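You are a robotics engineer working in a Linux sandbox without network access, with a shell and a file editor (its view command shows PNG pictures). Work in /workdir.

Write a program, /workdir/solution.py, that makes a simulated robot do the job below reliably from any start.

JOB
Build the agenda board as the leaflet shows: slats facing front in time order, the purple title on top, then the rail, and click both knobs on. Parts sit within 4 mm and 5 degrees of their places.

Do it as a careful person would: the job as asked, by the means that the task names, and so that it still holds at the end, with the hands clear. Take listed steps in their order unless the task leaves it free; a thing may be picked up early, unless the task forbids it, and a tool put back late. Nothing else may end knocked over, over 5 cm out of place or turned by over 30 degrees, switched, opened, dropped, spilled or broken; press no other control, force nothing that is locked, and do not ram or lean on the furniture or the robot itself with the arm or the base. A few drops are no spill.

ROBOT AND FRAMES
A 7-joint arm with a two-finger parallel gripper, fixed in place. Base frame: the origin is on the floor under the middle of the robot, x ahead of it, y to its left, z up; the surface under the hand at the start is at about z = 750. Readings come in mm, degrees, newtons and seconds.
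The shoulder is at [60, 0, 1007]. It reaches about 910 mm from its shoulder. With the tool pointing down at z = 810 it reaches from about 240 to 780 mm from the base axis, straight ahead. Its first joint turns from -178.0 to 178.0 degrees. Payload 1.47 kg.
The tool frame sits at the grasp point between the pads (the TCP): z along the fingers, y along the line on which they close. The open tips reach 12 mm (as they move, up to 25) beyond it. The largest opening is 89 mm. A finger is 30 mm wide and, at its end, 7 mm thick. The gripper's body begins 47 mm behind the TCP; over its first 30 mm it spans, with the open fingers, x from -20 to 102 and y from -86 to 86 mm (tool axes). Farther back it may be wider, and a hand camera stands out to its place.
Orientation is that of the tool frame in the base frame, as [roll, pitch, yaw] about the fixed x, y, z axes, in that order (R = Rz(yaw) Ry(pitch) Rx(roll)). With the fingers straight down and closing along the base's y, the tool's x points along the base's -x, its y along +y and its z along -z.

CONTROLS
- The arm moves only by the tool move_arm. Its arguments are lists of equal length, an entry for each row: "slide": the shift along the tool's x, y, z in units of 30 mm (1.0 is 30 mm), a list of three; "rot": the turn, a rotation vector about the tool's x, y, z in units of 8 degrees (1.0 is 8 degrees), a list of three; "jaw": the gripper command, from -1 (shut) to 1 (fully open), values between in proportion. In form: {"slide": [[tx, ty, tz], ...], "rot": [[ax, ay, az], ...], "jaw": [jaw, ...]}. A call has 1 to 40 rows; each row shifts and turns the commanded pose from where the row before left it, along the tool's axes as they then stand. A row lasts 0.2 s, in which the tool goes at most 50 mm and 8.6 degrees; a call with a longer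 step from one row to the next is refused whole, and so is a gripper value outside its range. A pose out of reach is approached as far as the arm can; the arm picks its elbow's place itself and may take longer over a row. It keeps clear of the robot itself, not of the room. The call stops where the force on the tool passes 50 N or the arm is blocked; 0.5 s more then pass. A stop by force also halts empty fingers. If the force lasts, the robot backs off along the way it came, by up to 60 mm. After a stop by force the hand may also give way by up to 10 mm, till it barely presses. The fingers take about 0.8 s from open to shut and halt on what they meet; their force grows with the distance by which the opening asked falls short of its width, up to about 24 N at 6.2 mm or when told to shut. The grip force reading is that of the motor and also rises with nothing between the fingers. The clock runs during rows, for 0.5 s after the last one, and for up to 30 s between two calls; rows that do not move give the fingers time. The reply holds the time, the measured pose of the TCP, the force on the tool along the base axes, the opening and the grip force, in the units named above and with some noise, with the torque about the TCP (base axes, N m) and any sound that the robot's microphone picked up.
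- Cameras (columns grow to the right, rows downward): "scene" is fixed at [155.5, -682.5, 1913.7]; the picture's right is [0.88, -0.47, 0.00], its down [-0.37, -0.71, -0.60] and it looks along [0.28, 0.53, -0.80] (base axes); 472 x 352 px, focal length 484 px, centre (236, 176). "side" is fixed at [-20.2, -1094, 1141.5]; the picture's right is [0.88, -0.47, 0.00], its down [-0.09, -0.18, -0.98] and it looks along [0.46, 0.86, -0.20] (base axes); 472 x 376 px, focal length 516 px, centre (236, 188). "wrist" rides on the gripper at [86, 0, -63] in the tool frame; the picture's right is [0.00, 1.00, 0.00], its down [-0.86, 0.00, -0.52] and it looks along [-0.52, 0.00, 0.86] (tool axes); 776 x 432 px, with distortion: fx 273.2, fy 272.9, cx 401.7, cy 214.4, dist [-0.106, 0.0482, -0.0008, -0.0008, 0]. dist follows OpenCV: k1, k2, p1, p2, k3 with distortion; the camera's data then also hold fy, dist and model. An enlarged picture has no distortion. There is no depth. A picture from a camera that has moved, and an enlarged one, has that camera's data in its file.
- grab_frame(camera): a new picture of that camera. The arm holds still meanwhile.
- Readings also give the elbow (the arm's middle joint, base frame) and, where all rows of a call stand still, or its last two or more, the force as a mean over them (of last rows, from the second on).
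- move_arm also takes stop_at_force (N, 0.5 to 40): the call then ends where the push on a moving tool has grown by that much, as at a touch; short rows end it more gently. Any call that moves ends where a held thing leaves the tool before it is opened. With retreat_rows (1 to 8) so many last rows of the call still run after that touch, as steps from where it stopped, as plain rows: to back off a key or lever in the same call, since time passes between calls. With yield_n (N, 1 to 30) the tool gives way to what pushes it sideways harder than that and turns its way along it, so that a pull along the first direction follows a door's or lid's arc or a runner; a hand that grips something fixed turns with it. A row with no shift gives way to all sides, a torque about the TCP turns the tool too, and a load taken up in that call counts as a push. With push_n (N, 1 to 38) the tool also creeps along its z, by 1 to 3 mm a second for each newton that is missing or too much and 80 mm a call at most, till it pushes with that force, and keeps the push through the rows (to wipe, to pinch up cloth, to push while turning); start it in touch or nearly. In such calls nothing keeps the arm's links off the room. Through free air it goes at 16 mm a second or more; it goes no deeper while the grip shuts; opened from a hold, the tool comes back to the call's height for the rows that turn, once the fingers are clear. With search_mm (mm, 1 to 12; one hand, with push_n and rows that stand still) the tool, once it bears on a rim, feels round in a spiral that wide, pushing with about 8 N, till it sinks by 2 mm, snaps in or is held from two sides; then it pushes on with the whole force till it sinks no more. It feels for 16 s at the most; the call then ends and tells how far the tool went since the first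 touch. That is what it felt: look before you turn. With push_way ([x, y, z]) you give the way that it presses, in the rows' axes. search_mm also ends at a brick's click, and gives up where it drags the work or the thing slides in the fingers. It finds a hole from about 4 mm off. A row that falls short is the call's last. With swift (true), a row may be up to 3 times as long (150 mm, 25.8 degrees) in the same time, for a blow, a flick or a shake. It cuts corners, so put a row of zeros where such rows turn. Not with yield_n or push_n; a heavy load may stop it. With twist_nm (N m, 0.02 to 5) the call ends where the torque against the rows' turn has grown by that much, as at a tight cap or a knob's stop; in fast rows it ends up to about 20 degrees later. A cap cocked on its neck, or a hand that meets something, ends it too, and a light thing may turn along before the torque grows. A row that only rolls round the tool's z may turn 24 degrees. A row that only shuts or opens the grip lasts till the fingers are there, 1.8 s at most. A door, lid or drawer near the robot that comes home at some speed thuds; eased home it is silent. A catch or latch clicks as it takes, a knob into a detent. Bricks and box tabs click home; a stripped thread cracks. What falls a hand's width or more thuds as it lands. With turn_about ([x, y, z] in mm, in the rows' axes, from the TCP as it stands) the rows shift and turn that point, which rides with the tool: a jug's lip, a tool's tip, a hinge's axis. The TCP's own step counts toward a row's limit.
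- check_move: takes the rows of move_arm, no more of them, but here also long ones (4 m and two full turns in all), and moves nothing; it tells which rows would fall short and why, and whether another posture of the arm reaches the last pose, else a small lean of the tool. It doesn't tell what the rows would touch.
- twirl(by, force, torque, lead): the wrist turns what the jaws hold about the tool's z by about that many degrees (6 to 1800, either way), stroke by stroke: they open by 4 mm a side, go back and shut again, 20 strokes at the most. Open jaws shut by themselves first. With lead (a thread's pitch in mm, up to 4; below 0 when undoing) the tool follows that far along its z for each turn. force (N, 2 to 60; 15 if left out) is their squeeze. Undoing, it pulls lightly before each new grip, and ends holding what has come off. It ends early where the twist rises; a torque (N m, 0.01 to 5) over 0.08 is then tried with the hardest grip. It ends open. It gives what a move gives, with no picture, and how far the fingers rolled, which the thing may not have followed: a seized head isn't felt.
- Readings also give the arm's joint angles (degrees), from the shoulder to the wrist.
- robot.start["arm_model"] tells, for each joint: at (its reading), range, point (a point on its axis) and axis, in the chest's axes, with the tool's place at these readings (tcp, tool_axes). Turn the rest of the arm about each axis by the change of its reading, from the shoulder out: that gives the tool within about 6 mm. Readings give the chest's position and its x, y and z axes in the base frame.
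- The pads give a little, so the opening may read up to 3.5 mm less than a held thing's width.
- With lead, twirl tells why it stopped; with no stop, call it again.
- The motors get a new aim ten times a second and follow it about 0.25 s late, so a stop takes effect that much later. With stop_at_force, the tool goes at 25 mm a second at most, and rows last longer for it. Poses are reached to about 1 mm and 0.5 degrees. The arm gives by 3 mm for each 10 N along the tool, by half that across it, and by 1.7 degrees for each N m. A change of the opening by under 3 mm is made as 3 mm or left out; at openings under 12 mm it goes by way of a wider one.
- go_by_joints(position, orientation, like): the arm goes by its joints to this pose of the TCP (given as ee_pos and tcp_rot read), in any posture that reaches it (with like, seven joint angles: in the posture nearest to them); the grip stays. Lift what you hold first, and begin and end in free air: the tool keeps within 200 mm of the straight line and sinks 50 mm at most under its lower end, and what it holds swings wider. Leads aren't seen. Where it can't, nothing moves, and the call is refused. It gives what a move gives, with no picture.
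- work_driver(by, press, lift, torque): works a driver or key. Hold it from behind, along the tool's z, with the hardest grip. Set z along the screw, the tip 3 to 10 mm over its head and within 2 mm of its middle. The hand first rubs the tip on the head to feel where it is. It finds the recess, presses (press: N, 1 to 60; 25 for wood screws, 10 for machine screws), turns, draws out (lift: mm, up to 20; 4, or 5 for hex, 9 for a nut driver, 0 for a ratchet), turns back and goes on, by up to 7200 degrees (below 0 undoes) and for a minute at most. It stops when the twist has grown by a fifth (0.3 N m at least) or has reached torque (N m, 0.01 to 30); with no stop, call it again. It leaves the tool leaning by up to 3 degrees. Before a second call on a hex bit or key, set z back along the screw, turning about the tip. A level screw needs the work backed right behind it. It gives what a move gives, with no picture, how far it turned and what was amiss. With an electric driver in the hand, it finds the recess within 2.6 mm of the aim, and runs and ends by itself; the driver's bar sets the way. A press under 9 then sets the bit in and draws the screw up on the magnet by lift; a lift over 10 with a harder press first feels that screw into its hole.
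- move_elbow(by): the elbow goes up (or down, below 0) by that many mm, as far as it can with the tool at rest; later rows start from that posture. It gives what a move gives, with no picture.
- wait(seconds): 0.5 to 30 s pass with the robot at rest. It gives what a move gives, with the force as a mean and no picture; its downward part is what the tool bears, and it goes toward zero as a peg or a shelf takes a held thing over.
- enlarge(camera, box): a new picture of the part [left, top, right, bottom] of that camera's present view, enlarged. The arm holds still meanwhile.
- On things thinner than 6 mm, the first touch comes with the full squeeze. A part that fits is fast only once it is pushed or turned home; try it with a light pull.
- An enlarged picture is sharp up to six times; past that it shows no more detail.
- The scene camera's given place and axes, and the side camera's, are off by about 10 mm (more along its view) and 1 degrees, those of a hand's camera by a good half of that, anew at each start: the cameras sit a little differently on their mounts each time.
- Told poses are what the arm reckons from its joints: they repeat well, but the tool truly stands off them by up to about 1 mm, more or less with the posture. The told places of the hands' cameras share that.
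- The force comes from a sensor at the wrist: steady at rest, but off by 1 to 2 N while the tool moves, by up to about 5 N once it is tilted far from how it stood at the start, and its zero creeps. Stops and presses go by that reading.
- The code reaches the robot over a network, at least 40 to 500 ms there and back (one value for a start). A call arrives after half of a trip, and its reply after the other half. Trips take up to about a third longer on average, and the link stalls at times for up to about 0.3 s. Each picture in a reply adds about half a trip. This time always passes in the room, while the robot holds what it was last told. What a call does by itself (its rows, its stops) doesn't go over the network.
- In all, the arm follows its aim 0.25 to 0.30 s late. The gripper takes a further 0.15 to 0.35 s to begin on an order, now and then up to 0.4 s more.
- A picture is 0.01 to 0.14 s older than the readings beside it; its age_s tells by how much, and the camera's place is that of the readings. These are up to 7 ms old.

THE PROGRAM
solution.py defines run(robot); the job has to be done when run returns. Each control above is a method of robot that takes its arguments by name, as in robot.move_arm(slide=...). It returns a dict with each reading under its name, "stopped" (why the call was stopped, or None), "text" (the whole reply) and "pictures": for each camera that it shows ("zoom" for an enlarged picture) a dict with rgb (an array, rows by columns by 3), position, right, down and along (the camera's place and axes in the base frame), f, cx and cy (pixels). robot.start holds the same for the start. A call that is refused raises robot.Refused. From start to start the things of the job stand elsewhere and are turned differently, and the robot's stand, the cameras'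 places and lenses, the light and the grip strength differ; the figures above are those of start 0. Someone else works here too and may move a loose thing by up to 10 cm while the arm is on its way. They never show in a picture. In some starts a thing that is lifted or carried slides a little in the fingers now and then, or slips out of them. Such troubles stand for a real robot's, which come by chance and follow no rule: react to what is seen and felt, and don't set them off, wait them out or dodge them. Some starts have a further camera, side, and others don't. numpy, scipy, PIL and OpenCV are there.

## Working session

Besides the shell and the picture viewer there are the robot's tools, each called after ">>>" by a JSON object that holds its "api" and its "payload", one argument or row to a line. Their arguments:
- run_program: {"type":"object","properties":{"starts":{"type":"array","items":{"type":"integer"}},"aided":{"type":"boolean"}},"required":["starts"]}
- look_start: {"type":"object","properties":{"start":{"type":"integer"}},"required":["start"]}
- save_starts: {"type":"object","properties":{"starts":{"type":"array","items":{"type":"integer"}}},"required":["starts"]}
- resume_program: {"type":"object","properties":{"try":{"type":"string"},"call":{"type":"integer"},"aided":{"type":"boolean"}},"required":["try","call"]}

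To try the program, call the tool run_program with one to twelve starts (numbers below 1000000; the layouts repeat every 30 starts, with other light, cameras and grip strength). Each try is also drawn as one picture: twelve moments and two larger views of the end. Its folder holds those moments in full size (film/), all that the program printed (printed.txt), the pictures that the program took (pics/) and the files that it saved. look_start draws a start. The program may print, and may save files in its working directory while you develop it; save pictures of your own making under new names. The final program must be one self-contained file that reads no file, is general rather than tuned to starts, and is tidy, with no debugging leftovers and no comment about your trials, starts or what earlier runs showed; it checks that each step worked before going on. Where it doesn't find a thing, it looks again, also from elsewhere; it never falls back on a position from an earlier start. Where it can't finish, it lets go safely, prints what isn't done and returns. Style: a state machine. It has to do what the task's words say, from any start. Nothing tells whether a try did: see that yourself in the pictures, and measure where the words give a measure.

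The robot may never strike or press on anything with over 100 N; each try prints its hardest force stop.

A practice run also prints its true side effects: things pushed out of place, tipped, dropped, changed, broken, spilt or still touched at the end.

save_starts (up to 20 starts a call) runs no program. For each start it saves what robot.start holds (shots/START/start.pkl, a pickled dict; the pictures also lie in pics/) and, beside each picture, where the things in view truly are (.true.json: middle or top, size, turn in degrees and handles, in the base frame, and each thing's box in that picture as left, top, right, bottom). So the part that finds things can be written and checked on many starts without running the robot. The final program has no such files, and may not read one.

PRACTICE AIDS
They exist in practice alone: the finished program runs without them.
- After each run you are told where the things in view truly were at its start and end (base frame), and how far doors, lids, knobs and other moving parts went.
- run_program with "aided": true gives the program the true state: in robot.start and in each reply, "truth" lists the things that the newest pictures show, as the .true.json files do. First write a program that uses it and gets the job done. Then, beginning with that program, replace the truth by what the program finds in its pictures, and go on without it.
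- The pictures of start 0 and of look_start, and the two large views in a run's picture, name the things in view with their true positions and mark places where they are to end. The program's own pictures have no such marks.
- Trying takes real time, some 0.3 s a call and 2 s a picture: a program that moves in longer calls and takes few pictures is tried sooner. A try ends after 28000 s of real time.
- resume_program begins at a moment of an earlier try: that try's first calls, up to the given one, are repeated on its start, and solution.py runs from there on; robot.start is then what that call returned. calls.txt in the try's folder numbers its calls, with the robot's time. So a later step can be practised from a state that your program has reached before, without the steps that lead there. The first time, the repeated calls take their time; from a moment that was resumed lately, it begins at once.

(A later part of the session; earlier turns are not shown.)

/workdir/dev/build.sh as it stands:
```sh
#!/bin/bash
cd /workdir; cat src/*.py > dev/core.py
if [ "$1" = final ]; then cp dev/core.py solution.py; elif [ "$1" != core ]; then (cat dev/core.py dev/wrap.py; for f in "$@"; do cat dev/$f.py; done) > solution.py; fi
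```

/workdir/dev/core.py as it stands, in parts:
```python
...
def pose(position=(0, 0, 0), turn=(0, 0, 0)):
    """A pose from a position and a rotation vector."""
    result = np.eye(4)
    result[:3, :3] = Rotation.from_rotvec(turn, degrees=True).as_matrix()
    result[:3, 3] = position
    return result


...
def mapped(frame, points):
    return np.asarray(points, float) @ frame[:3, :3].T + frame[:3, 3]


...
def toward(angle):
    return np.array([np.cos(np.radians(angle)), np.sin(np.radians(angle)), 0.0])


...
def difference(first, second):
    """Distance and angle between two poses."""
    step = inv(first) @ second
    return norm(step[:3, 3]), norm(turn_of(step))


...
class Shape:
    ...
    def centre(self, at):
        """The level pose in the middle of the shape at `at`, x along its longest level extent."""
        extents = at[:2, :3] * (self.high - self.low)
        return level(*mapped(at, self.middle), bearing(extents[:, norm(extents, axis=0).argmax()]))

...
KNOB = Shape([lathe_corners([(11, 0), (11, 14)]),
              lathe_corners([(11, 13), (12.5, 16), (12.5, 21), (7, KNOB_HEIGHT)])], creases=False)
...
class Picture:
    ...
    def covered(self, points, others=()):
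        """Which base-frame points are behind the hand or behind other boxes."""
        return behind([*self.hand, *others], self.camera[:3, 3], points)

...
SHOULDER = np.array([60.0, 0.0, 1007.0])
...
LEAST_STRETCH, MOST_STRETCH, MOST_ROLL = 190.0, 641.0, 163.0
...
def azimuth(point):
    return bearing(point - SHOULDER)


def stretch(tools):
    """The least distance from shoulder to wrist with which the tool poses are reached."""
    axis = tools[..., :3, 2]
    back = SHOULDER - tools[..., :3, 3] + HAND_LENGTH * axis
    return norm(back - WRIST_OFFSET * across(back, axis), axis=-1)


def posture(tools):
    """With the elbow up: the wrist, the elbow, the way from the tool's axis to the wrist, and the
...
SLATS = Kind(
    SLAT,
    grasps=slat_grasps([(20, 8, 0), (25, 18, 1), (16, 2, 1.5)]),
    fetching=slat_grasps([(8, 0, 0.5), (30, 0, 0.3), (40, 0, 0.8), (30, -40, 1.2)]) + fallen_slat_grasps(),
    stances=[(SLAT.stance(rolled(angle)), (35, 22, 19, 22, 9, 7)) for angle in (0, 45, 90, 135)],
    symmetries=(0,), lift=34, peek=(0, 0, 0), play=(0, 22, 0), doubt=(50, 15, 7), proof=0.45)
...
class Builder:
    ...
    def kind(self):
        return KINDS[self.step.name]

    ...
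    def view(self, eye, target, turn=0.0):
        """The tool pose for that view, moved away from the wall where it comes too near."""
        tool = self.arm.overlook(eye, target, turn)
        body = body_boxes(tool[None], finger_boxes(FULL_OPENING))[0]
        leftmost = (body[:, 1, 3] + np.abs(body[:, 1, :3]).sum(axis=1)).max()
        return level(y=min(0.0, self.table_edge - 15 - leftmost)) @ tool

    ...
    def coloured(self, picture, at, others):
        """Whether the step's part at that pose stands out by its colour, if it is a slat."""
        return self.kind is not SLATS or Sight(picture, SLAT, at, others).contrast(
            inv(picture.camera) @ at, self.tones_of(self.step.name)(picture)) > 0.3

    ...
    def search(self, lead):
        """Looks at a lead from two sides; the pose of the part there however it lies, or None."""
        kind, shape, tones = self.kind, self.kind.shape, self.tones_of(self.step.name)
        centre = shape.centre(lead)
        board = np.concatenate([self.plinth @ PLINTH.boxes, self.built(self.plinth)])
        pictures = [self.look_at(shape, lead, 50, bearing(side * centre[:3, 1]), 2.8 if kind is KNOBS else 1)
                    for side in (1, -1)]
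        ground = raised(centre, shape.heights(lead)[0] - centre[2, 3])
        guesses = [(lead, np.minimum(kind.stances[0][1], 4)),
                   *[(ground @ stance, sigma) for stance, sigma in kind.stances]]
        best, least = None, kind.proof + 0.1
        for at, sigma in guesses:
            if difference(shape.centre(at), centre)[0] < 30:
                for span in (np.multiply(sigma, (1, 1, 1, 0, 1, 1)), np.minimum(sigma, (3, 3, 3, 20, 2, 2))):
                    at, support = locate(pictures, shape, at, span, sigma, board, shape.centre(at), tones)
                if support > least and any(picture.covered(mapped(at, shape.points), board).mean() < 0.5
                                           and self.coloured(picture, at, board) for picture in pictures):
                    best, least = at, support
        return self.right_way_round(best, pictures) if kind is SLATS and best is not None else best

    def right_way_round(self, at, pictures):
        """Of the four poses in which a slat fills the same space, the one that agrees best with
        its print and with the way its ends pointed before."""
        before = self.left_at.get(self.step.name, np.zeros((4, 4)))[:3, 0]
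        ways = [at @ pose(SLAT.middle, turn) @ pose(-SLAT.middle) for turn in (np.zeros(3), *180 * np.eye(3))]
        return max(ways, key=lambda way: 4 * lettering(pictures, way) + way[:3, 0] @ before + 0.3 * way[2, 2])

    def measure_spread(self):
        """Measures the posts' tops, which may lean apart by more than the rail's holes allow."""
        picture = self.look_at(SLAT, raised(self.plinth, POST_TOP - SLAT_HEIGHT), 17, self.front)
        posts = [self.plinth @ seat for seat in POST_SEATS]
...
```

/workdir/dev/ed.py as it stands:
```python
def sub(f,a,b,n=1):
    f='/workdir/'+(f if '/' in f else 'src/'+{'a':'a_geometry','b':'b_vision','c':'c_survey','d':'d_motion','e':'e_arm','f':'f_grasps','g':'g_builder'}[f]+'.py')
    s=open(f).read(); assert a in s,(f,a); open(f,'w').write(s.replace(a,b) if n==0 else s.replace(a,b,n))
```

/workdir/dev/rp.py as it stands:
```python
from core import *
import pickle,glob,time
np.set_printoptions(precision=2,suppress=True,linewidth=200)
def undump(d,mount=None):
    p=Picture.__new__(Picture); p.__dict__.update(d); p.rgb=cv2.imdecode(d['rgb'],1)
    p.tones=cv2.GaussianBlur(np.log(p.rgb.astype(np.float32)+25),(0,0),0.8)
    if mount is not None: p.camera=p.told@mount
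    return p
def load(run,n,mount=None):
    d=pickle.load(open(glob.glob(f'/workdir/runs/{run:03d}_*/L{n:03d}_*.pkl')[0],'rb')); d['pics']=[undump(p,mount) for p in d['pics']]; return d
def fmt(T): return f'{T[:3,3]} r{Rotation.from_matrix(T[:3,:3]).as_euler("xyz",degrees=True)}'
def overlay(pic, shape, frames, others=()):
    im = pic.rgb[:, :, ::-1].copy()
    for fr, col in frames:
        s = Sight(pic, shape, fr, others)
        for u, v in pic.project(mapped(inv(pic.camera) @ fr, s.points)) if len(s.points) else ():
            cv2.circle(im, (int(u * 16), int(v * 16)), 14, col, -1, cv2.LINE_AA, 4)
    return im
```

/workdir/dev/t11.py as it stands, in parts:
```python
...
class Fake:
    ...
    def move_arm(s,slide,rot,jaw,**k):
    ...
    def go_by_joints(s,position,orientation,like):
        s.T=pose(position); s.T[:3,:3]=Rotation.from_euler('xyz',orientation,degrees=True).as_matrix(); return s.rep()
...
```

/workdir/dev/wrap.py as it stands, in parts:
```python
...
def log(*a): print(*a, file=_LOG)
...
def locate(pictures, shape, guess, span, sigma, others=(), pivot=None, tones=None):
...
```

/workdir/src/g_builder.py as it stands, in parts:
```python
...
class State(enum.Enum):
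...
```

```bash
cd /workdir/dev; cat > t33.py <<'E'
# knob searches: joint support against per-picture refit
from rp import *
import re,core
for run in ('024_start3','024_start6','024_start7','024_start0'):
    lines=open(f'../runs/{run}/log.txt').read().split('\n'); groups=[]; cur=None; state=''
    for i,l in enumerate(lines):
        if l.startswith('=='): state=l.split()[1]
        if 'enlarge' in l: cur=None
        m=re.match(r'  L(\d+)_KNOB sup ([\d.]+)',l)
        if m and state=='FIND':
            if cur is None: cur=[i]; groups.append(cur)
            cur.append((int(m[1]),float(m[2])))
    for g in groups:
        i,g=g[0],g[1:]
        if len(g)<6 or max(s for _,s in g)<0.45: continue
        res=[]
        for n,s in sorted(g[1::2],key=lambda x:-x[1])[:8]:
            d=pickle.load(open(glob.glob(f'../runs/{run}/L{n:03d}_*.pkl')[0],'rb')); pics=[undump(p) for p in d['pics']]; at=d['at']
            if not any(p.covered(mapped(at,KNOB.points),d['others']).mean()<0.5 for p in pics): continue
            each=np.mean([locate([p],KNOB,at,(1,1,0,0,0,0),(1,1,0.5,0,0,0),d['others'],KNOB.centre(at))[1] for p in pics])
            res.append((s,each,np.degrees(np.arccos(np.clip(at[2,2],-1,1))),KNOB.centre(at)[:2,3]))
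        if not res: continue
        a=max(res,key=lambda r:r[0]); b=max(res,key=lambda r:r[1]); o=max([r[1] for r in res if abs(r[2]-b[2])>9]+[0])
        tr=[(eval(m[1]),m[2]) for l in lines[:i][::-1]+lines[i:] for m in [re.match(r'\s+truth black knob (\(.*\)) \S+ (\S+)',l)] if m and norm(np.array(eval(m[1])[:2])-b[3])<12 and eval(m[1])[2]<766]
        if tr or b[1]>0.6: print(run[-1],g[0][0],f'joint {a[0]:.2f} t{a[2]:.0f} | each {b[1]:.2f} t{b[2]:.0f} other {o:.2f}',b[3].round(),'truth',tr[0][1] if tr else None,flush=True)
E
./build.sh core; timeout 550 python t33.py
```

```text
3 52 joint 0.78 t180 | each 0.92 t180 other 0.68 [403. 180.] truth 180
3 101 joint 0.66 t145 | each 0.75 t82 other 0.65 [420.  37.] truth 84
3 144 joint 0.75 t82 | each 0.76 t82 other 0.66 [419.  38.] truth 84
3 191 joint 0.79 t0 | each 0.81 t0 other 0.65 [459.  78.] truth 0
3 279 joint 0.72 t82 | each 0.74 t82 other 0.66 [486. -74.] truth 84
3 322 joint 0.72 t82 | each 0.74 t82 other 0.64 [486. -73.] truth 84
3 371 joint 0.85 t0 | each 0.92 t0 other 0.69 [421. 119.] truth 0
3 459 joint 0.71 t145 | each 0.77 t145 other 0.62 [447.  74.] truth 143
3 508 joint 0.77 t82 | each 0.76 t82 other 0.60 [ 377. -160.] truth 80
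3 555 joint 0.67 t180 | each 0.88 t0 other 0.69 [ 618. -121.] truth 0
6 52 joint 0.81 t180 | each 0.86 t180 other 0.60 [504.  -1.] truth 180
6 101 joint 0.76 t82 | each 0.74 t82 other 0.56 [ 459. -159.] truth 84
6 148 joint 0.88 t0 | each 0.88 t0 other 0.69 [460. 239.] truth 0
6 194 joint 0.64 t145 | each 0.68 t82 other 0.62 [ 525. -261.] truth 85
6 236 joint 0.68 t82 | each 0.70 t82 other 0.65 [ 525. -260.] truth 85
6 279 joint 0.62 t82 | each 0.66 t82 other 0.61 [ 525. -260.] truth 84
6 405 joint 0.74 t82 | each 0.74 t82 other 0.63 [ 525. -260.] truth 84
6 452 joint 0.73 t0 | each 0.82 t0 other 0.64 [ 459. -120.] truth 0
6 538 joint 0.70 t82 | each 0.71 t82 other 0.63 [ 458. -106.] truth 80
6 839 joint 0.59 t145 | each 0.73 t82 other 0.58 [397. 244.] truth 80
6 965 joint 0.61 t145 | each 0.73 t82 other 0.61 [397. 244.] truth 80
6 1133 joint 0.57 t82 | each 0.70 t82 other 0.62 [397. 243.] truth 80
6 1217 joint 0.58 t145 | each 0.71 t82 other 0.61 [397. 243.] truth 80
6 1385 joint 0.60 t145 | each 0.75 t82 other 0.62 [397. 243.] truth 80
6 1511 joint 0.69 t82 | each 0.78 t82 other 0.59 [397. 244.] truth 80
6 1558 joint 0.79 t0 | each 0.87 t0 other 0.60 [ 459. -121.] truth 0
6 1644 joint 0.73 t180 | each 0.93 t180 other 0.60 [629.  73.] truth 180
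6 1693 joint 0.80 t82 | each 0.74 t82 other 0.51 [ 458. -158.] truth 82
6 1740 joint 0.89 t0 | each 0.86 t0 other 0.62 [460. 240.] truth 0
6 1786 joint 0.78 t0 | each 0.87 t0 other 0.62 [413. 188.] truth 0
7 52 joint 0.83 t82 | each 0.84 t82 other 0.62 [ 581. -190.] truth 80
7 101 joint 0.79 t0 | each 0.81 t0 other 0.66 [380. 319.] truth 0
7 189 joint 0.80 t82 | each 0.79 t82 other 0.65 [310. -30.] truth 80
```

```bash
cd /workdir/dev; python - <<'E'
from ed import sub
sub('g','''        best, least = None, kind.proof + 0.1
        for at, sigma in guesses:
            if difference(shape.centre(at), centre)[0] < 30:
                for span in (np.multiply(sigma, (1, 1, 1, 0, 1, 1)), np.minimum(sigma, (3, 3, 3, 20, 2, 2))):
                    at, support = locate(pictures, shape, at, span, sigma, board, shape.centre(at), tones)
                if support > least and any(picture.covered(mapped(at, shape.points), board).mean() < 0.5
                                           and self.coloured(picture, at, board) for picture in pictures):
                    best, least = at, support
        return self.right_way_round(best, pictures) if kind is SLATS and best is not None else best
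''','''        best, least = None, kind.proof + 0.1
        for at, sigma in guesses:
            if difference(shape.centre(at), centre)[0] < 30:
                for span in (np.multiply(sigma, (1, 1, 1, 0, 1, 1)), np.minimum(sigma, (3, 3, 3, 20, 2, 2))):
                    at, _ = locate(pictures, shape, at, span, sigma, board, shape.centre(at), tones)
                support = self.support_in(pictures, at, board)
                if support > least:
                    best, least = at, support
        return self.right_way_round(best, pictures) if kind is SLATS and best is not None else best

    def support_in(self, pictures, at, others):
        """How well the pictures that have it in view confirm the step's part at that pose. Each
        is fitted on its own, since views from far apart disagree a little."""
        shape = self.kind.shape
        views = [view for view in pictures if view.covered(mapped(at, shape.points), others).mean() < 0.5]
        if not any(self.coloured(view, at, others) for view in views):
            return 0.0
        return np.mean([locate([view], shape, at, (1, 1, 0, 0, 0, 0), (1, 1, 0.5, 0, 0, 0), others,
                               shape.centre(at))[1] for view in views])
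''')
E
cat > t34.py <<'E'
import re,glob
from core import *
rows=[]
for d in sorted(glob.glob('/workdir/runs/021*')+glob.glob('/workdir/runs/019*')+glob.glob('/workdir/runs/024*')):
    st=''
    for l in open(d+'/log.txt'):
        if l.startswith('=='): st=l.split()[1]
        m=re.match(r'\s+#(\d+) \S+ move(\d+) \S* (\[.*?\]) (\[.*?\]).* j(\[.*?\]) e(\[.*?\])(.*)',l)
        if m:
            T=pose(eval(m[3])); T[:3,:3]=Rotation.from_euler('xyz',eval(m[4]),degrees=True).as_matrix()
            W,E,_,_=posture(T); eye=mapped(T,(86,0,-63)); out=toward(azimuth(T[:3,3]))
            rows.append((norm((eye-SHOULDER)[:2]),(W-SHOULDER)@out,stretch(T),eval(m[5])[1],d[-12:],st,m[1],m[7].strip()[:50]))
seen=set()
for r in sorted(rows,key=lambda r:r[1]):
    if (r[4],r[5]) not in seen and len(seen)<22: seen.add((r[4],r[5])); print('eye %.0f wrist %.0f stretch %.0f j2 %d'%r[:4],*r[4:])
E
./build.sh core; python t34.py
```

```text
eye 151 wrist -90 stretch 193 j2 -116 s/024_start7 FIND 161 
eye 152 wrist -89 stretch 196 j2 -113 s/024_start7 FINISH 192 
eye 172 wrist -67 stretch 192 j2 -116 s/024_start3 FIND 264 
eye 172 wrist -67 stretch 197 j2 -114 s/024_start3 FINISH 288 
eye 233 wrist -4 stretch 184 j2 -102 021_start110 PICK 349 
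eye 233 wrist -4 stretch 184 j2 -102 021_start110 FIND 346 
eye 246 wrist 14 stretch 206 j2 -93 s/024_start6 FIND 454 
eye 268 wrist 30 stretch 187 j2 -92 019_start100 FIND 130 
eye 282 wrist 48 stretch 206 j2 -92 /019_start68 FIND 234 
eye 287 wrist 48 stretch 187 j2 -92 021_start108 FIND 224 
eye 287 wrist 48 stretch 188 j2 -86 021_start108 PICK 227 
eye 282 wrist 48 stretch 206 j2 -87 /019_start68 PICK 237 
eye 296 wrist 59 stretch 197 j2 -81 019_start101 FIND 167 
eye 297 wrist 59 stretch 197 j2 -81 019_start101 PICK 169 
eye 311 wrist 79 stretch 221 j2 -73 019_start102 FIND 262 
eye 311 wrist 79 stretch 221 j2 -73 019_start102 PICK 264 
eye 338 wrist 104 stretch 340 j2 -60 /019_start65 SURVEY 366 
eye 340 wrist 107 stretch 347 j2 -59 021_start101 SURVEY 170 
eye 341 wrist 108 stretch 346 j2 -58 021_start111 SURVEY 278 
eye 340 wrist 108 stretch 348 j2 -58 021_start110 SURVEY 283 
eye 341 wrist 108 stretch 347 j2 -58 s/024_start6 SURVEY 37 
eye 341 wrist 108 stretch 346 j2 -58 019_start100 SURVEY 104 
```

```bash
cd /workdir/dev; python - <<'E'
from ed import sub
sub('e','''        heading = azimuth(eye) + turn
''','''        eye = eye + max(0.0, NEAREST_EYE - norm((eye - SHOULDER)[:2])) * toward(azimuth(eye))
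        heading = azimuth(eye) + turn
''')
sub('d','''LEAST_STRETCH, MOST_STRETCH, MOST_ROLL = 190.0, 641.0, 163.0
''','''LEAST_STRETCH, MOST_STRETCH, MOST_ROLL, NEAREST_EYE = 190.0, 641.0, 163.0, 280.0
''')
sub('g','''        """A close picture of the shape from a place with a free view, if possible toward `way`."""
        points, middle = mapped(at, shape.points[::5]), mapped(at, shape.middle)
''','''        """A close picture of the shape from a place with a free view, if possible toward `way`;
        after a look in vain, from beside that."""
        if self.troubled is State.FIND:
            way += 25 * (self.setbacks % 3 - 1)
        points, middle = mapped(at, shape.points[::5]), mapped(at, shape.middle)
''')
sub('g','''        if not unhindered or difference(arm.tool, goal)[0] > 7:
''','''        if difference(arm.tool, goal)[0] > (7 if unhindered else 3):
''')
E
grep -n "way += 25" -B3 -A3 ../src/g_builder.py; ./build.sh core; timeout 500 python t11.py | cut -c1-200
```

```text
158-        """A close picture of the shape from a place with a free view, if possible toward `way`;
159-        after a look in vain, from beside that."""
160-        if self.troubled is State.FIND:
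161:            way += 25 * (self.setbacks % 3 - 1)
162-        points, middle = mapped(at, shape.points[::5]), mapped(at, shape.middle)
163-        distance = slant * (120 if shape is SLAT else 80)
164-        eyes = [middle + distance * toward(way + turn) + (EYE_HEIGHT - middle[2]) * UP
0 4s orange(t20 o8 l12 sp52) 
1 4s 
2 5s teal*(t8 o0 l0 sp54) @[ 420. -320.  750.]z1 0.8s 
3 6s blue*(t8 o0 l0 sp74) @[380.  40. 750.]z1 0.9s 
4 4s 
5 4s teal(t20 o8 l8 sp16) 
6 4s 
7 4s 
8 13s teal*(t30 o0 l0 sp51) @[ 540. -360.  750.]z1 1.0s yellow*(t20 o8 l0 sp80) @[ 540. -360.  750.]z1 0.8s red*(t20 o8 l0 sp53) 
9 3s 
10 5s teal*(t20 o8 l4 sp59) @[ 380. -120.  750.]z1 0.8s 
11 3s 
12 4s 
13 4s 
14 6s teal*(t8 o0 l8 sp11) @[ 380. -120.  750.]z1 0.6s 
15 3s 
16 3s teal(t20 o8 l8 sp16) 
17 4s teal(t20 o8 l16 sp1) red(t20 o8 l12 sp18) 
18 7s teal*(t8 o0 l4 sp17) @[ 620. -360.  750.]z1 1.0s yellow(t20 o8 l8 sp7) red*(t8 o0 l0 sp29) @[ 620. -360.  750.]z1 1.1s 
19 3s 
20 7s teal*(t20 o8 l0 sp40) @[380.  40. 750.]z1 1.2s yellow(t20 o8 l8 sp15) red*(t20 o8 l0 sp68) 
21 3s teal(t20 o8 l8 sp63) 
22 3s teal(t20 o8 l-4 sp3) 
23 4s 
24 4s 
25 4s teal(t20 o8 l8 sp20) 
26 6s 
27 3s 
28 2s 
29 4s 
```

```bash
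cd /workdir/dev; python - <<'E'
from ed import sub
sub('g','way += 25 * (self.setbacks % 3 - 1)','way += (0, 25, -25)[self.setbacks % 3]')
E
./build.sh exp3; python -c "import ast;ast.parse(open('/workdir/solution.py').read())"
```

```text
(no output)
```

>>> {"api": "run_program", "payload": {
  "starts": [1,4,7,9,11,13],
  "aided": true
}}

```text
start 1: the program ran to its end; ended at 1102 s after 568 calls; force stops 0; side effects: none; picture: runs/025_start1/film.png
truly, at the start (base frame, mm): agenda plinth middle [528.0, 186.0, 768.0], turned 175.0 degrees; grooved post middle [723.0, -6.0, 864.0], turned -123.0 degrees; grooved post middle [690.0, -56.0, 864.0], turned 57.0 degrees; blue slat middle [534.0, 413.0, 768.0], turned -58.0 degrees; teal slat middle [620.0, 467.0, 768.0], turned -58.0 degrees; green slat middle [477.0, 377.0, 768.0], turned -58.0 degrees; yellow slat middle [563.0, 431.0, 768.0], turned -58.0 degrees; orange slat middle [448.0, 359.0, 768.0], turned -58.0 degrees; red slat middle [592.0, 449.0, 768.0], turned -58.0 degrees; purple slat middle [505.0, 395.0, 768.0], turned -58.0 degrees; top rail middle [495.0, -158.0, 768.0], turned -108.0 degrees; black knob middle [593.0, -48.0, 763.0], turned 88.0 degrees; black knob middle [777.0, -173.0, 763.0], turned 104.0 degrees; slat rack middle [534.0, 413.0, 757.0], turned -58.0 degrees
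truly, at the end (base frame, mm): agenda plinth middle [528.0, 186.0, 768.0], turned 175.0 degrees; grooved post middle [634.0, 177.0, 866.0], turned 175.0 degrees; grooved post middle [423.0, 195.0, 866.0], turned -5.0 degrees; blue slat middle [529.0, 185.0, 798.0], turned 175.0 degrees; teal slat middle [528.0, 185.0, 822.0], turned 175.0 degrees; green slat middle [529.0, 186.0, 846.0], turned 175.0 degrees; yellow slat middle [529.0, 186.0, 870.0], turned -5.0 degrees; orange slat middle [529.0, 186.0, 894.0], turned 175.0 degrees; red slat middle [529.0, 185.0, 918.0], turned 175.0 degrees; purple slat middle [529.0, 185.0, 942.0], turned 175.0 degrees; top rail middle [529.0, 186.0, 959.0], turned -5.0 degrees; black knob middle [593.0, -48.0, 763.0], turned 88.0 degrees; black knob middle [777.0, -173.0, 763.0], turned 104.0 degrees; slat rack middle [538.0, 415.0, 757.0], turned -58.0 degrees; post block middle [707.0, -31.0, 768.0], turned -123.0 degrees
CARRY: injected drop
CARRY: injected drop
CARRY: injected drop
CARRY: injected drop
PICK: it found no way there; nothing moved
FIND: the rail was not found
The agenda board is built.

start 4: the program ran to its end; ended at 871 s after 456 calls; force stops 0; side effects: none; picture: runs/025_start4/film.png
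truly, at the start (base frame, mm): agenda plinth middle [586.0, 166.0, 768.0], turned 171.0 degrees; grooved post middle [696.0, -10.0, 864.0], turned -86.0 degrees; grooved post middle [700.0, -70.0, 864.0], turned 94.0 degrees; blue slat middle [492.0, 364.0, 768.0], turned -94.0 degrees; teal slat middle [594.0, 357.0, 768.0], turned -94.0 degrees; green slat middle [425.0, 368.0, 768.0], turned -94.0 degrees; yellow slat middle [526.0, 361.0, 768.0], turned -94.0 degrees; orange slat middle [391.0, 370.0, 768.0], turned -94.0 degrees; red slat middle [560.0, 359.0, 768.0], turned -94.0 degrees; purple slat middle [458.0, 366.0, 768.0], turned -94.0 degrees; top rail middle [558.0, -119.0, 768.0], turned -59.0 degrees; black knob middle [762.0, -184.0, 763.0], turned 96.0 degrees; black knob middle [768.0, -293.0, 763.0], turned 69.0 degrees; slat rack middle [492.0, 364.0, 757.0], turned -94.0 degrees
truly, at the end (base frame, mm): agenda plinth middle [586.0, 166.0, 768.0], turned 171.0 degrees; grooved post middle [482.0, 182.0, 866.0], turned -9.0 degrees; grooved post middle [691.0, 150.0, 866.0], turned 171.0 degrees; blue slat middle [587.0, 166.0, 798.0], turned 171.0 degrees; teal slat middle [586.0, 166.0, 822.0], turned 171.0 degrees; green slat middle [587.0, 166.0, 846.0], turned 171.0 degrees; yellow slat middle [587.0, 166.0, 870.0], turned 171.0 degrees; orange slat middle [586.0, 166.0, 894.0], turned 171.0 degrees; red slat middle [586.0, 167.0, 918.0], turned 171.0 degrees; purple slat middle [586.0, 166.0, 942.0], turned 172.0 degrees; top rail middle [587.0, 166.0, 959.0], turned -9.0 degrees; black knob middle [762.0, -184.0, 763.0], turned 96.0 degrees; black knob middle [768.0, -293.0, 763.0], turned 69.0 degrees; slat rack middle [492.0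, 364.0, 757.0], turned -94.0 degrees; agenda board leaflet middle [843.0, 336.0, 883.0], turned -89.0 degrees; post block middle [698.0, -40.0, 768.0], turned -86.0 degrees
CARRY: injected drop
CARRY: injected drop
CARRY: injected drop
CARRY: injected drop
The agenda board is built.

start 7: the program ran to its end; ended at 1769 s after 731 calls; force stops 0; side effects: none; picture: runs/025_start7/film.png
truly, at the start (base frame, mm): agenda plinth middle [616.0, 170.0, 768.0], turned -7.0 degrees; grooved post middle [626.0, 22.0, 864.0], turned -78.0 degrees; grooved post middle [638.0, -37.0, 864.0], turned 102.0 degrees; blue slat middle [571.0, 426.0, 768.0], turned -90.0 degrees; teal slat middle [673.0, 426.0, 768.0], turned -90.0 degrees; green slat middle [503.0, 426.0, 768.0], turned -90.0 degrees; yellow slat middle [605.0, 426.0, 768.0], turned -90.0 degrees; orange slat middle [469.0, 426.0, 768.0], turned -90.0 degrees; red slat middle [639.0, 426.0, 768.0], turned -90.0 degrees; purple slat middle [537.0, 426.0, 768.0], turned -90.0 degrees; top rail middle [464.0, -169.0, 768.0], turned -63.0 degrees; black knob middle [570.0, -209.0, 763.0], turned 99.0 degrees; black knob middle [738.0, -196.0, 763.0], turned 74.0 degrees; rail rest middle [464.0, -169.0, 757.0], turned -63.0 degrees; post block middle [632.0, -7.0, 768.0], turned -78.0 degrees
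truly, at the end (base frame, mm): agenda plinth middle [616.0, 170.0, 768.0], turned -7.0 degrees; grooved post middle [510.0, 182.0, 866.0], turned -7.0 degrees; grooved post middle [721.0, 157.0, 866.0], turned 173.0 degrees; blue slat middle [615.0, 170.0, 798.0], turned -7.0 degrees; teal slat middle [617.0, 170.0, 822.0], turned -7.0 degrees; green slat middle [615.0, 170.0, 846.0], turned -7.0 degrees; yellow slat middle [617.0, 170.0, 870.0], turned -7.0 degrees; orange slat middle [616.0, 170.0, 894.0], turned -7.0 degrees; red slat middle [616.0, 169.0, 918.0], turned -6.0 degrees; purple slat middle [614.0, 170.0, 942.0], turned -7.0 degrees; top rail middle [566.0, 73.0, 761.0], turned -4.0 degrees; black knob middle [570.0, -209.0, 763.0], turned 99.0 degrees; black knob middle [738.0, -196.0, 763.0], turned 74.0 degrees; post block middle [633.0, -11.0, 768.0], turned -76.0 degrees; rail rest middle [464.0, -169.0, 757.0], turned -63.0 degrees; slat rack middle [571.0, 426.0, 757.0], turned -90.0 degrees
CARRY: injected drop
PICK: the fingers missed the teal
PICK: the hand did not get to the teal
CARRY: injected drop
PICK: the hand did not get to the yellow
CARRY: injected drop
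PICK: the red is no longer there
FIND: the red was not found
CARRY: injected drop
FIND: the rail was not found
PICK: the rail is no longer there
DRAG: the rail or its place is out of reach
FIND: the rail was not found
PICK: the fingers missed the rail
PICK: the fingers missed the rail
PICK: the fingers missed the rail
PICK: the hand did not get to the rail
PICK: the hand did not get to the rail
DRAG: the rail or its place is out of reach
Not done: rail

start 9: the program ran to its end; ended at 1365 s after 628 calls; force stops 0; side effects: none; picture: runs/025_start9/film.png
truly, at the start (base frame, mm): agenda plinth middle [423.0, 35.0, 768.0], turned -161.0 degrees; grooved post middle [632.0, 3.0, 864.0], turned -61.0 degrees; grooved post middle [661.0, -49.0, 864.0], turned 119.0 degrees; blue slat middle [558.0, 377.0, 768.0], turned -78.0 degrees; teal slat middle [658.0, 398.0, 768.0], turned -78.0 degrees; green slat middle [491.0, 364.0, 768.0], turned -78.0 degrees; yellow slat middle [591.0, 384.0, 768.0], turned -78.0 degrees; orange slat middle [458.0, 357.0, 768.0], turned -78.0 degrees; red slat middle [624.0, 391.0, 768.0], turned -78.0 degrees; purple slat middle [524.0, 370.0, 768.0], turned -78.0 degrees; top rail middle [548.0, -266.0, 768.0], turned -91.0 degrees; black knob middle [695.0, -249.0, 763.0], turned 80.0 degrees; black knob middle [765.0, -204.0, 763.0], turned 102.0 degrees; slat rack middle [558.0, 377.0, 757.0], turned -78.0 degrees
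truly, at the end (base frame, mm): agenda plinth middle [423.0, 35.0, 768.0], turned -161.0 degrees; grooved post middle [323.0, 0.0, 866.0], turned 19.0 degrees; grooved post middle [523.0, 69.0, 866.0], turned -161.0 degrees; blue slat middle [423.0, 34.0, 798.0], turned -161.0 degrees; teal slat middle [453.0, -52.0, 752.0], turned -157.0 degrees; green slat middle [424.0, 35.0, 822.0], turned -161.0 degrees; yellow slat middle [424.0, 35.0, 846.0], turned -161.0 degrees; orange slat middle [424.0, 35.0, 870.0], turned -161.0 degrees; red slat middle [424.0, 35.0, 894.0], turned -161.0 degrees; purple slat middle [423.0, 35.0, 918.0], turned -161.0 degrees; top rail middle [423.0, 35.0, 959.0], turned 19.0 degrees; black knob middle [695.0, -249.0, 763.0], turned 80.0 degrees; black knob middle [765.0, -204.0, 763.0], turned 102.0 degrees; post block middle [646.0, -23.0, 768.0], turned -61.0 degrees
CARRY: injected drop
PICK: it found no way there; nothing moved
PICK: it found no way there; nothing moved
PICK: it found no way there; nothing moved
PICK: it found no way there; nothing moved
PICK: it found no way there; nothing moved
PICK: it found no way there; nothing moved
PICK: it found no way there; nothing moved
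PICK: it found no way there; nothing moved
PICK: it found no way there; nothing moved
PICK: it found no way there; nothing moved
failed teal
CARRY: injected drop
PICK: the yellow is no longer there
FIND: the yellow was not found
CARRY: injected drop
PICK: the red is no longer there
FIND: the red was not found
PICK: it found no way there; nothing moved
CARRY: injected drop
The agenda board is built.

start 11: the program ran to its end; ended at 977 s after 485 calls; force stops 0; side effects: none; picture: runs/025_start11/film.png
truly, at the start (base frame, mm): agenda plinth middle [580.0, 23.0, 768.0], turned 179.0 degrees; grooved post middle [621.0, -119.0, 864.0], turned -70.0 degrees; grooved post middle [642.0, -175.0, 864.0], turned 110.0 degrees; blue slat middle [621.0, 350.0, 768.0], turned -92.0 degrees; teal slat middle [723.0, 347.0, 768.0], turned -92.0 degrees; green slat middle [553.0, 353.0, 768.0], turned -92.0 degrees; yellow slat middle [655.0, 349.0, 768.0], turned -92.0 degrees; orange slat middle [519.0, 354.0, 768.0], turned -92.0 degrees; red slat middle [689.0, 348.0, 768.0], turned -92.0 degrees; purple slat middle [587.0, 352.0, 768.0], turned -92.0 degrees; top rail middle [430.0, -265.0, 768.0], turned -103.0 degrees; black knob middle [611.0, -304.0, 763.0], turned 98.0 degrees; black knob middle [602.0, -400.0, 763.0], turned 126.0 degrees; rail rest middle [430.0, -265.0, 757.0], turned -103.0 degrees; post block middle [631.0, -147.0, 768.0], turned -70.0 degrees
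truly, at the end (base frame, mm): agenda plinth middle [580.0, 23.0, 768.0], turned 179.0 degrees; grooved post middle [474.0, 25.0, 866.0], turned -1.0 degrees; grooved post middle [686.0, 21.0, 866.0], turned 179.0 degrees; blue slat middle [580.0, 23.0, 798.0], turned 179.0 degrees; teal slat middle [581.0, 23.0, 822.0], turned 179.0 degrees; green slat middle [581.0, 23.0, 846.0], turned 179.0 degrees; yellow slat middle [580.0, 23.0, 870.0], turned 179.0 degrees; orange slat middle [580.0, 23.0, 894.0], turned 179.0 degrees; red slat middle [580.0, 23.0, 918.0], turned 179.0 degrees; purple slat middle [581.0, 23.0, 942.0], turned 179.0 degrees; top rail middle [579.0, 23.0, 959.0], turned -1.0 degrees; black knob middle [611.0, -304.0, 763.0], turned 98.0 degrees; black knob middle [602.0, -400.0, 763.0], turned 126.0 degrees; post block middle [632.0, -149.0, 768.0], turned -70.0 degrees; slat rack middle [621.0, 350.0, 757.0], turned -92.0 degrees
CARRY: injected drop
CARRY: injected drop
PICK: the yellow is no longer there
FIND: the yellow was not found
CARRY: injected drop
CARRY: injected drop
The agenda board is built.

start 13: the program ran to its end; ended at 1707 s after 785 calls; force stops 0; side effects: none; picture: runs/025_start13/film.png
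truly, at the start (base frame, mm): agenda plinth middle [634.0, 167.0, 768.0], turned -39.0 degrees; grooved post middle [649.0, -26.0, 864.0], turned -107.0 degrees; grooved post middle [631.0, -83.0, 864.0], turned 73.0 degrees; blue slat middle [546.0, 420.0, 768.0], turned -87.0 degrees; teal slat middle [648.0, 425.0, 768.0], turned -87.0 degrees; green slat middle [478.0, 417.0, 768.0], turned -87.0 degrees; yellow slat middle [580.0, 422.0, 768.0], turned -87.0 degrees; orange slat middle [444.0, 415.0, 768.0], turned -87.0 degrees; red slat middle [614.0, 423.0, 768.0], turned -87.0 degrees; purple slat middle [512.0, 418.0, 768.0], turned -87.0 degrees; top rail middle [460.0, -145.0, 768.0], turned -107.0 degrees; black knob middle [611.0, -197.0, 763.0], turned -71.0 degrees; black knob middle [715.0, -262.0, 763.0], turned 156.0 degrees; rail rest middle [460.0, -145.0, 757.0], turned -107.0 degrees; post block middle [640.0, -55.0, 768.0], turned -107.0 degrees; red plug middle [598.0, -385.0, 756.0], turned -90.0 degrees
truly, at the end (base frame, mm): agenda plinth middle [634.0, 167.0, 768.0], turned -39.0 degrees; grooved post middle [717.0, 101.0, 866.0], turned 141.0 degrees; grooved post middle [551.0, 234.0, 866.0], turned -38.0 degrees; blue slat middle [635.0, 167.0, 798.0], turned -39.0 degrees; teal slat middle [634.0, 168.0, 822.0], turned -39.0 degrees; green slat middle [635.0, 167.0, 846.0], turned -39.0 degrees; yellow slat middle [635.0, 167.0, 870.0], turned -39.0 degrees; orange slat middle [635.0, 167.0, 894.0], turned -39.0 degrees; red slat middle [635.0, 167.0, 918.0], turned -38.0 degrees; purple slat middle [634.0, 168.0, 942.0], turned -39.0 degrees; top rail middle [513.0, 121.0, 761.0], turned -50.0 degrees; black knob middle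 [611.0, -197.0, 763.0], turned -71.0 degrees; black knob middle [715.0, -262.0, 763.0], turned 156.0 degrees; post block middle [640.0, -55.0, 768.0], turned -107.0 degrees; rail rest middle [460.0, -145.0, 757.0], turned -107.0 degrees; slat rack middle [546.0, 420.0, 757.0], turned -87.0 degrees
CARRY: injected drop
CARRY: injected drop
CARRY: injected drop
PICK: it found no way there; nothing moved
PICK: it found no way there; nothing moved
CARRY: injected drop
FIND: the rail was not found
FIND: the rail was not found
FIND: the rail was not found
FIND: the rail was not found
FIND: the rail was not found
FIND: the rail was not found
FIND: the rail was not found
FIND: the rail was not found
FIND: the rail was not found
FIND: the rail was not found
Not done: rail
```

```bash
cd /workdir/runs; for r in 1 9 13; do grep -n -B6 -A3 -m1 'found no way' 025_start$r/log.txt | cut -c1-220; done; grep -c "go_b" 025*/log.txt; cd ../dev; python sm.py 025_start1 'DROPPED 2' 8 any | cut -c1-300
```

```text
025_start1/log.txt:6
025_start11/log.txt:1
025_start13/log.txt:3
025_start4/log.txt:4
025_start7/log.txt:4
025_start9/log.txt:3
 DROPPED 2 surv find L131=0.95@474,31,752 t90 pick gaug set_ gaug
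 find L144=0.97@530,197,955 t90 pick gaug carr inse rele chec
 find L169=0.73@449,362,756 t0 pick gaug carr inse rele chec find L175=0.73@594,450,756 t0 pick gaug DROPPED 3
 surv find L200=0.98@508,307,765 t92 pick gaug set_ gaug find L211=1.00@527,195,956 t90 pick gaug carr inse rele chec
 find L234=0.73@508,396,756 t0 pick gaug carr inse rele chec find L240=0.95@423,194,757 t0 pick gaug set_
 find L247=0.94@423,195,757 t0 pick gaug DROPPED 4 surv find L254=0.95@424,194,757 t0 pick gaug set_
 find L268=0.95@423,194,757 t0 pick find L278=0.95@423,194,757 t0 drag
 find L288=0.94@423,194,757 t0 !the rail was not found! surv find L371=1.00@482,51,749 t6 pick gaug carr inse rele chec fini
```

```bash
cd /workdir/runs; for r in 1 9 13; do grep -n -B7 -A4 -m1 -P '^== RECOVER' <(grep -v truth 025_start$r/log.txt | awk '/^== PICK/{p=NR} {a[NR]=$0} /^== RECOVER/&&p==NR-1||/^== RECOVER/&&p==NR-2{for(i=NR-9;i<=NR;i++)print a[i]; exit}') | cut -c1-200; done; grep -v truth 025_start1/log.txt | awk '/DROPPED 2/,/CHECK yellow/' | grep -E '^==|print|grasp|sup 0\.[89]|sup 1' | cut -c1-170; grep 'truth yellow' 025_start1/log.txt | uniq | tail -32 | awk '{printf "%s%s%s %s %s; ", $4,$5,$6,$7,$8}'
```

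```text
3-  L276_RAIL sup 0.50 d [ 0.17 -0.03 -0.01] r [0. 0. 0.] at [473.29  86.43 756.21] r[-5.47 -0.64 -5.53] 0.4s
4-  L277_RAIL sup 0.80 d [-0.19  0.03 -0.08] r [0. 0. 0.] at [472.94  86.52 756.14] r[-5.47 -0.64 -5.53] 0.1s
5-== PLAN rail call 473 real 1070
6-   #474 grab_frame  (432, 776, 3) f273.2
7-  grasp [26.    0.   31.62] r[180. -20.   0.] lean 0.0 direct True
8-== PICK rail call 474 real 1075
9-   #475 929.2 move1  [405.8, 5.9, 1047.9] [-179.7, -19.4, 0.9] F[0.2, 1.1, 0.3] w36.0 j[17, -44, -12, 146, -12, 58, 10] e[-94, -59, 1255]  
10:== RECOVER rail call 475 real 1077
3-  print 0.386
4-  print 0.449
5-== PLAN teal call 113 real 283
6-   #114 grab_frame  (432, 776, 3) f273.2
7-  grasp [ 45.  -26.5  12. ] r[ 90.   0. 180.] lean 0.0 direct False
8-== PICK teal call 114 real 292
9-   #115 243.0 move1  [349.5, 50.9, 1045.0] [179.9, -21.5, 10.3] F[1.2, 0.1, 1.6] w36.4 j[-9, -58, 13, 153, 16, 64, -15] e[-159, 45, 1204]  
10:== RECOVER teal call 115 real 294
3-  print 0.021
4-  print 0.025
5-== PLAN red call 311 real 782
6-   #312 grab_frame  (432, 776, 3) f273.2
7-  grasp [-45.   26.5  12. ] r[90.  0.  0.] lean 0.0 direct False
8-== PICK red call 312 real 792
9-   #313 666.1 move1  [474.9, 5.1, 1037.8] [-180.0, -29.1, 0.7] F[0.4, 0.4, 0.1] w35.5 j[-14, -34, 14, 146, 14, 38, -10] e[-56, 43, 1278]  
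10:== RECOVER red call 313 real 794
== RECOVER yellow call 208 real 509
== SURVEY yellow call 210 real 510
== FIND yellow call 221 real 555
  L130_SLAT sup 0.91 d [-0.79  1.44 -0.06] r [35.59 -0.14 -0.08] at [473.33  31.05 752.09] r[90.06  0.02 42.92] 1.1s
  L131_SLAT sup 0.95 d [ 0.18 -0.06 -0.14] r [-0.  0. -0.] at [473.51  31.13 751.95] r[90.06  0.02 42.92] 0.0s
  L132_SLAT sup 0.90 d [-0.31  0.1  -0.29] r [-0.  0. -0.] at [473.04  30.91 751.8 ] r[90.06  0.02 42.92] 0.1s
  L134_SLAT sup 0.89 d [-3.63  1.59 -5.3 ] r [-0.12 -8.27 -2.34] at [473.31  31.06 752.29] r[90.69  0.02 42.93] 0.4s
  L135_SLAT sup 0.93 d [ 0.17 -0.06 -0.14] r [-0. -0. -0.] at [473.48  31.14 752.16] r[90.69  0.02 42.93] 0.0s
  L136_SLAT sup 0.88 d [-0.33  0.1  -0.28] r [-0. -0. -0.] at [473.01  30.91 752.01] r[90.69  0.02 42.93] 0.2s
  print 0.0
  print 0.0
  print 0.323
  print 0.437
  print 0.0
  print 0.0
  print 0.324
  print 0.43
== PLAN yellow call 229 real 587
  grasp [  0.   -29.53  12.  ] r[  90.    0. -165.] lean 0.0 direct False
== PICK yellow call 230 real 598
  L141_SLAT sup 0.89 d [-0.12  0.93 -0.35] r [ 0.   -0.02 -0.05] at [474.06  30.45 751.74] r[ -90.06   -0.04 -137.13] 0.2s
== GAUGE yellow call 238 real 608
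  L142_SLAT sup 1.00 d [-0.38  1.5   0.  ] r [-0.04 -0.    0.16] at [475.63  29.96 786.1 ] r[ -89.8    -0.04 -137.16] 0.0s
== SET_DOWN yellow call 239 real 609
== GAUGE yellow call 241 real 612
  L143_SLAT sup 1.00 d [0.03 0.32 0.  ] r [-0.01 -0.   -0.02] at [ 529.67  196.93 1006.8 ] r[-89.99   0.05 175.38] 0.0s
== FIND yellow call 246 real 618
  L144_SLAT sup 0.97 d [-1.73  0.07 -2.86] r [-0.35 -0.07  0.18] at [530.27 196.81 955.04] r[-90.35  -0.07 175.54] 0.8s
  L145_SLAT sup 0.97 d [-0.01 -0.   -0.  ] r [-0.01  0.   -0.  ] at [530.28 196.81 955.03] r[-90.35  -0.07 175.54] 0.1s
  L146_SLAT sup 0.96 d [ 0.39 -0.04 -0.07] r [-0.  0.  0.] at [529.9  196.88 954.97] r[-90.35  -0.07 175.54] 0.0s
  L147_SLAT sup 0.95 d [ 0.08 -0.11  0.19] r [-0.  0.  0.] at [530.21 196.93 955.22] r[-90.35  -0.07 175.54] 0.0s
  L156_SLAT sup 0.97 d [-1.73  0.07 -2.86] r [-0.35 -0.07  0.18] at [528.41 172.88 954.89] r[ 89.65  -0.07 175.54] 1.5s
  L157_SLAT sup 0.97 d [-0.  0. -0.] r [-0. -0.  0.] at [528.41 172.88 954.89] r[ 89.65  -0.07 175.54] 0.1s
  L158_SLAT sup 0.96 d [ 0.39 -0.04 -0.07] r [ 0.  0. -0.] at [528.03 172.96 954.82] r[ 89.65  -0.07 175.54] 0.0s
  L159_SLAT sup 0.95 d [ 0.08 -0.11  0.19] r [ 0.  0. -0.] at [528.35 173.   955.07] r[ 89.65  -0.07 175.54] 0.1s
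  print 0.345
  print 0.395
  print 0.0
  print 0.0
  print 0.346
  print 0.392
  print 0.0
  print 0.0
== PLAN yellow call 251 real 634
  grasp [-8.    0.   31.62] r[180. -20. 180.] lean 0 direct True
== PICK yellow call 252 real 643
  L164_SLAT sup 0.97 d [ 0.85 -1.92  0.69] r [-0.08 -0.01  1.  ] at [529.37 198.8  955.74] r[-90.43  -0.08 176.54] 0.1s
== GAUGE yellow call 258 real 654
  L165_SLAT sup 0.97 d [0.5  1.58 0.  ] r [ 0.04  0.   -0.04] at [528.56 198.27 988.53] r[-90.38  -0.27 176.54] 0.0s
== CARRY yellow call 259 real 655
== INSERT yellow call 261 real 660
  L166_SLAT sup 1.00 d [-0.05 -0.17  0.  ] r [ 0.04 -0.   -0.2 ] at [528.16 185.31 982.63] r[ -0.05   0.11 175.49] 0.0s
  L167_POST sup 0.98 d [-0.1  -0.81 -0.36] r [ 0.04 -0.    0.02] at [633.17 175.83 756.96] r[ -0.04  -0.   175.38] 0.0s
== RELEASE yellow call 267 real 674
== CHECK yellow call 269 real 676
(563.0,431.0,768.0) -58.0 0; (565.0,432.0,768.0) -58.0 0; (566.0,433.0,768.0) -58.0 1; (566.0,433.0,803.0) -58.0 0; (483.0,222.0,1053.0) 139.0 0; (483.0,153.0,1003.0) 140.0 0; (482.0,23.0,753.0) 43.0 92; (482.0,23.0,752.0) 43.0 90; (483.0,22.0,753.0) 43.0 90; (484.0,23.0,787.0) 43.0 90; (483.0,92.0,1007.0) 43.0 90; (530.0,187.0,1008.0) -5.0 90; (529.0,186.0,1008.0) -5.0 90; (529.0,186.0,993.0) -5.0 90; (529.0,186.0,958.0) -5.0 90; (529.0,187.0,957.0) -5.0 90; (530.0,186.0,958.0) -5.0 90; (528.0,186.0,990.0) -5.0 90; (529.0,186.0,1040.0) -5.0 90; (529.0,187.0,994.0) -5.0 179; (528.0,186.0,985.0) -5.0 173; (528.0,186.0,975.0) -5.0 173; (531.0,186.0,975.0) -5.0 173; (529.0,186.0,954.0) -5.0 179; (529.0,186.0,870.0) -5.0 180; (529.0,185.0,870.0) -5.0 180; 
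```

```bash
cd /workdir; sed -n 112,118p runs/025_start9/calls.txt | cut -c1-260; cat > solution.py <<'E'
import numpy as np
def run(robot):
    r = robot.move_arm(slide=[[0,0,0]], rot=[[0,0,0]], jaw=[-0.2]); print(r['joint angles'], r['elbow'])
    p, o, j = r['ee_pos'], r['tcp_rot'], r['joint angles']
    for name, like, dz in (('old', [10, -20, 0, 110, 0, 60, 0], 0), ('own', [10, j[1], 0, j[3], 0, j[5], 0], 0), ('old up', [10, -20, 0, 110, 0, 60, 0], 30), ('old up', [10, -20, 0, 110, 0, 60, 0], 100)):
        try:
            r = robot.go_by_joints(position=[p[0], p[1], p[2] + dz], orientation=o, like=like); print(name, dz, r['joint angles'], r['elbow'])
        except robot.Refused as e: print(name, dz, 'refused', e)
E
```

```text
112 227.5 s move_arm
113 227.6 s enlarge
114 239.3 s grab_frame
115 243.0 s move_arm
116 244.9 s move_arm
117 247.6 s move_arm
118 247.7 s enlarge
```

>>> {"api": "resume_program", "payload": {
  "try": "025_start9",
  "call": 115
}}

```text
start 9: the program ran to its end; ended at 249 s after 5 calls; force stops 0; side effects: none; picture: runs/026_start9/film.png
truly, at the start (base frame, mm): agenda plinth middle [423.0, 35.0, 768.0], turned -161.0 degrees; grooved post middle [632.0, 3.0, 864.0], turned -61.0 degrees; grooved post middle [661.0, -49.0, 864.0], turned 119.0 degrees; blue slat middle [558.0, 377.0, 768.0], turned -78.0 degrees; teal slat middle [658.0, 398.0, 768.0], turned -78.0 degrees; green slat middle [491.0, 364.0, 768.0], turned -78.0 degrees; yellow slat middle [591.0, 384.0, 768.0], turned -78.0 degrees; orange slat middle [458.0, 357.0, 768.0], turned -78.0 degrees; red slat middle [624.0, 391.0, 768.0], turned -78.0 degrees; purple slat middle [524.0, 370.0, 768.0], turned -78.0 degrees; top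 rail middle [548.0, -266.0, 768.0], turned -91.0 degrees; black knob middle [695.0, -249.0, 763.0], turned 80.0 degrees; black knob middle [765.0, -204.0, 763.0], turned 102.0 degrees; slat rack middle [558.0, 377.0, 757.0], turned -78.0 degrees
truly, at the end (base frame, mm): agenda plinth middle [423.0, 35.0, 768.0], turned -161.0 degrees; grooved post middle [323.0, 0.0, 866.0], turned 19.0 degrees; grooved post middle [523.0, 69.0, 866.0], turned -160.0 degrees; blue slat middle [422.0, 34.0, 798.0], turned -161.0 degrees; teal slat middle [452.0, -50.0, 752.0], turned -155.0 degrees; green slat middle [491.0, 364.0, 768.0], turned -78.0 degrees; yellow slat middle [591.0, 384.0, 768.0], turned -78.0 degrees; orange slat middle [458.0, 357.0, 768.0], turned -78.0 degrees; red slat middle [624.0, 391.0, 768.0], turned -78.0 degrees; purple slat middle [524.0, 370.0, 768.0], turned -78.0 degrees; top rail middle [548.0, -266.0, 768.0], turned -91.0 degrees; black knob middle [695.0, -249.0, 763.0], turned 80.0 degrees; black knob middle [765.0, -204.0, 763.0], turned 102.0 degrees
[-8.7, -58.5, 12.8, 153.3, 16.2, 63.7, -14.7] [-159.0, 45.1, 1203.7]
old 0 refused it found no way there; nothing moved
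own 0 [8.2, -56.8, 1.2, 153.7, 1.5, 61.6, -1.7] [-154.1, -30.0, 1211.1]
old up 30 [-11.9, -57.8, 13.4, 147.8, 17.0, 68.4, -16.0] [-153.0, 56.9, 1205.9]
old up 100 [9.5, -52.2, 0.2, 135.4, 0.3, 75.1, -0.5] [-135.9, -33.0, 1228.0]
```

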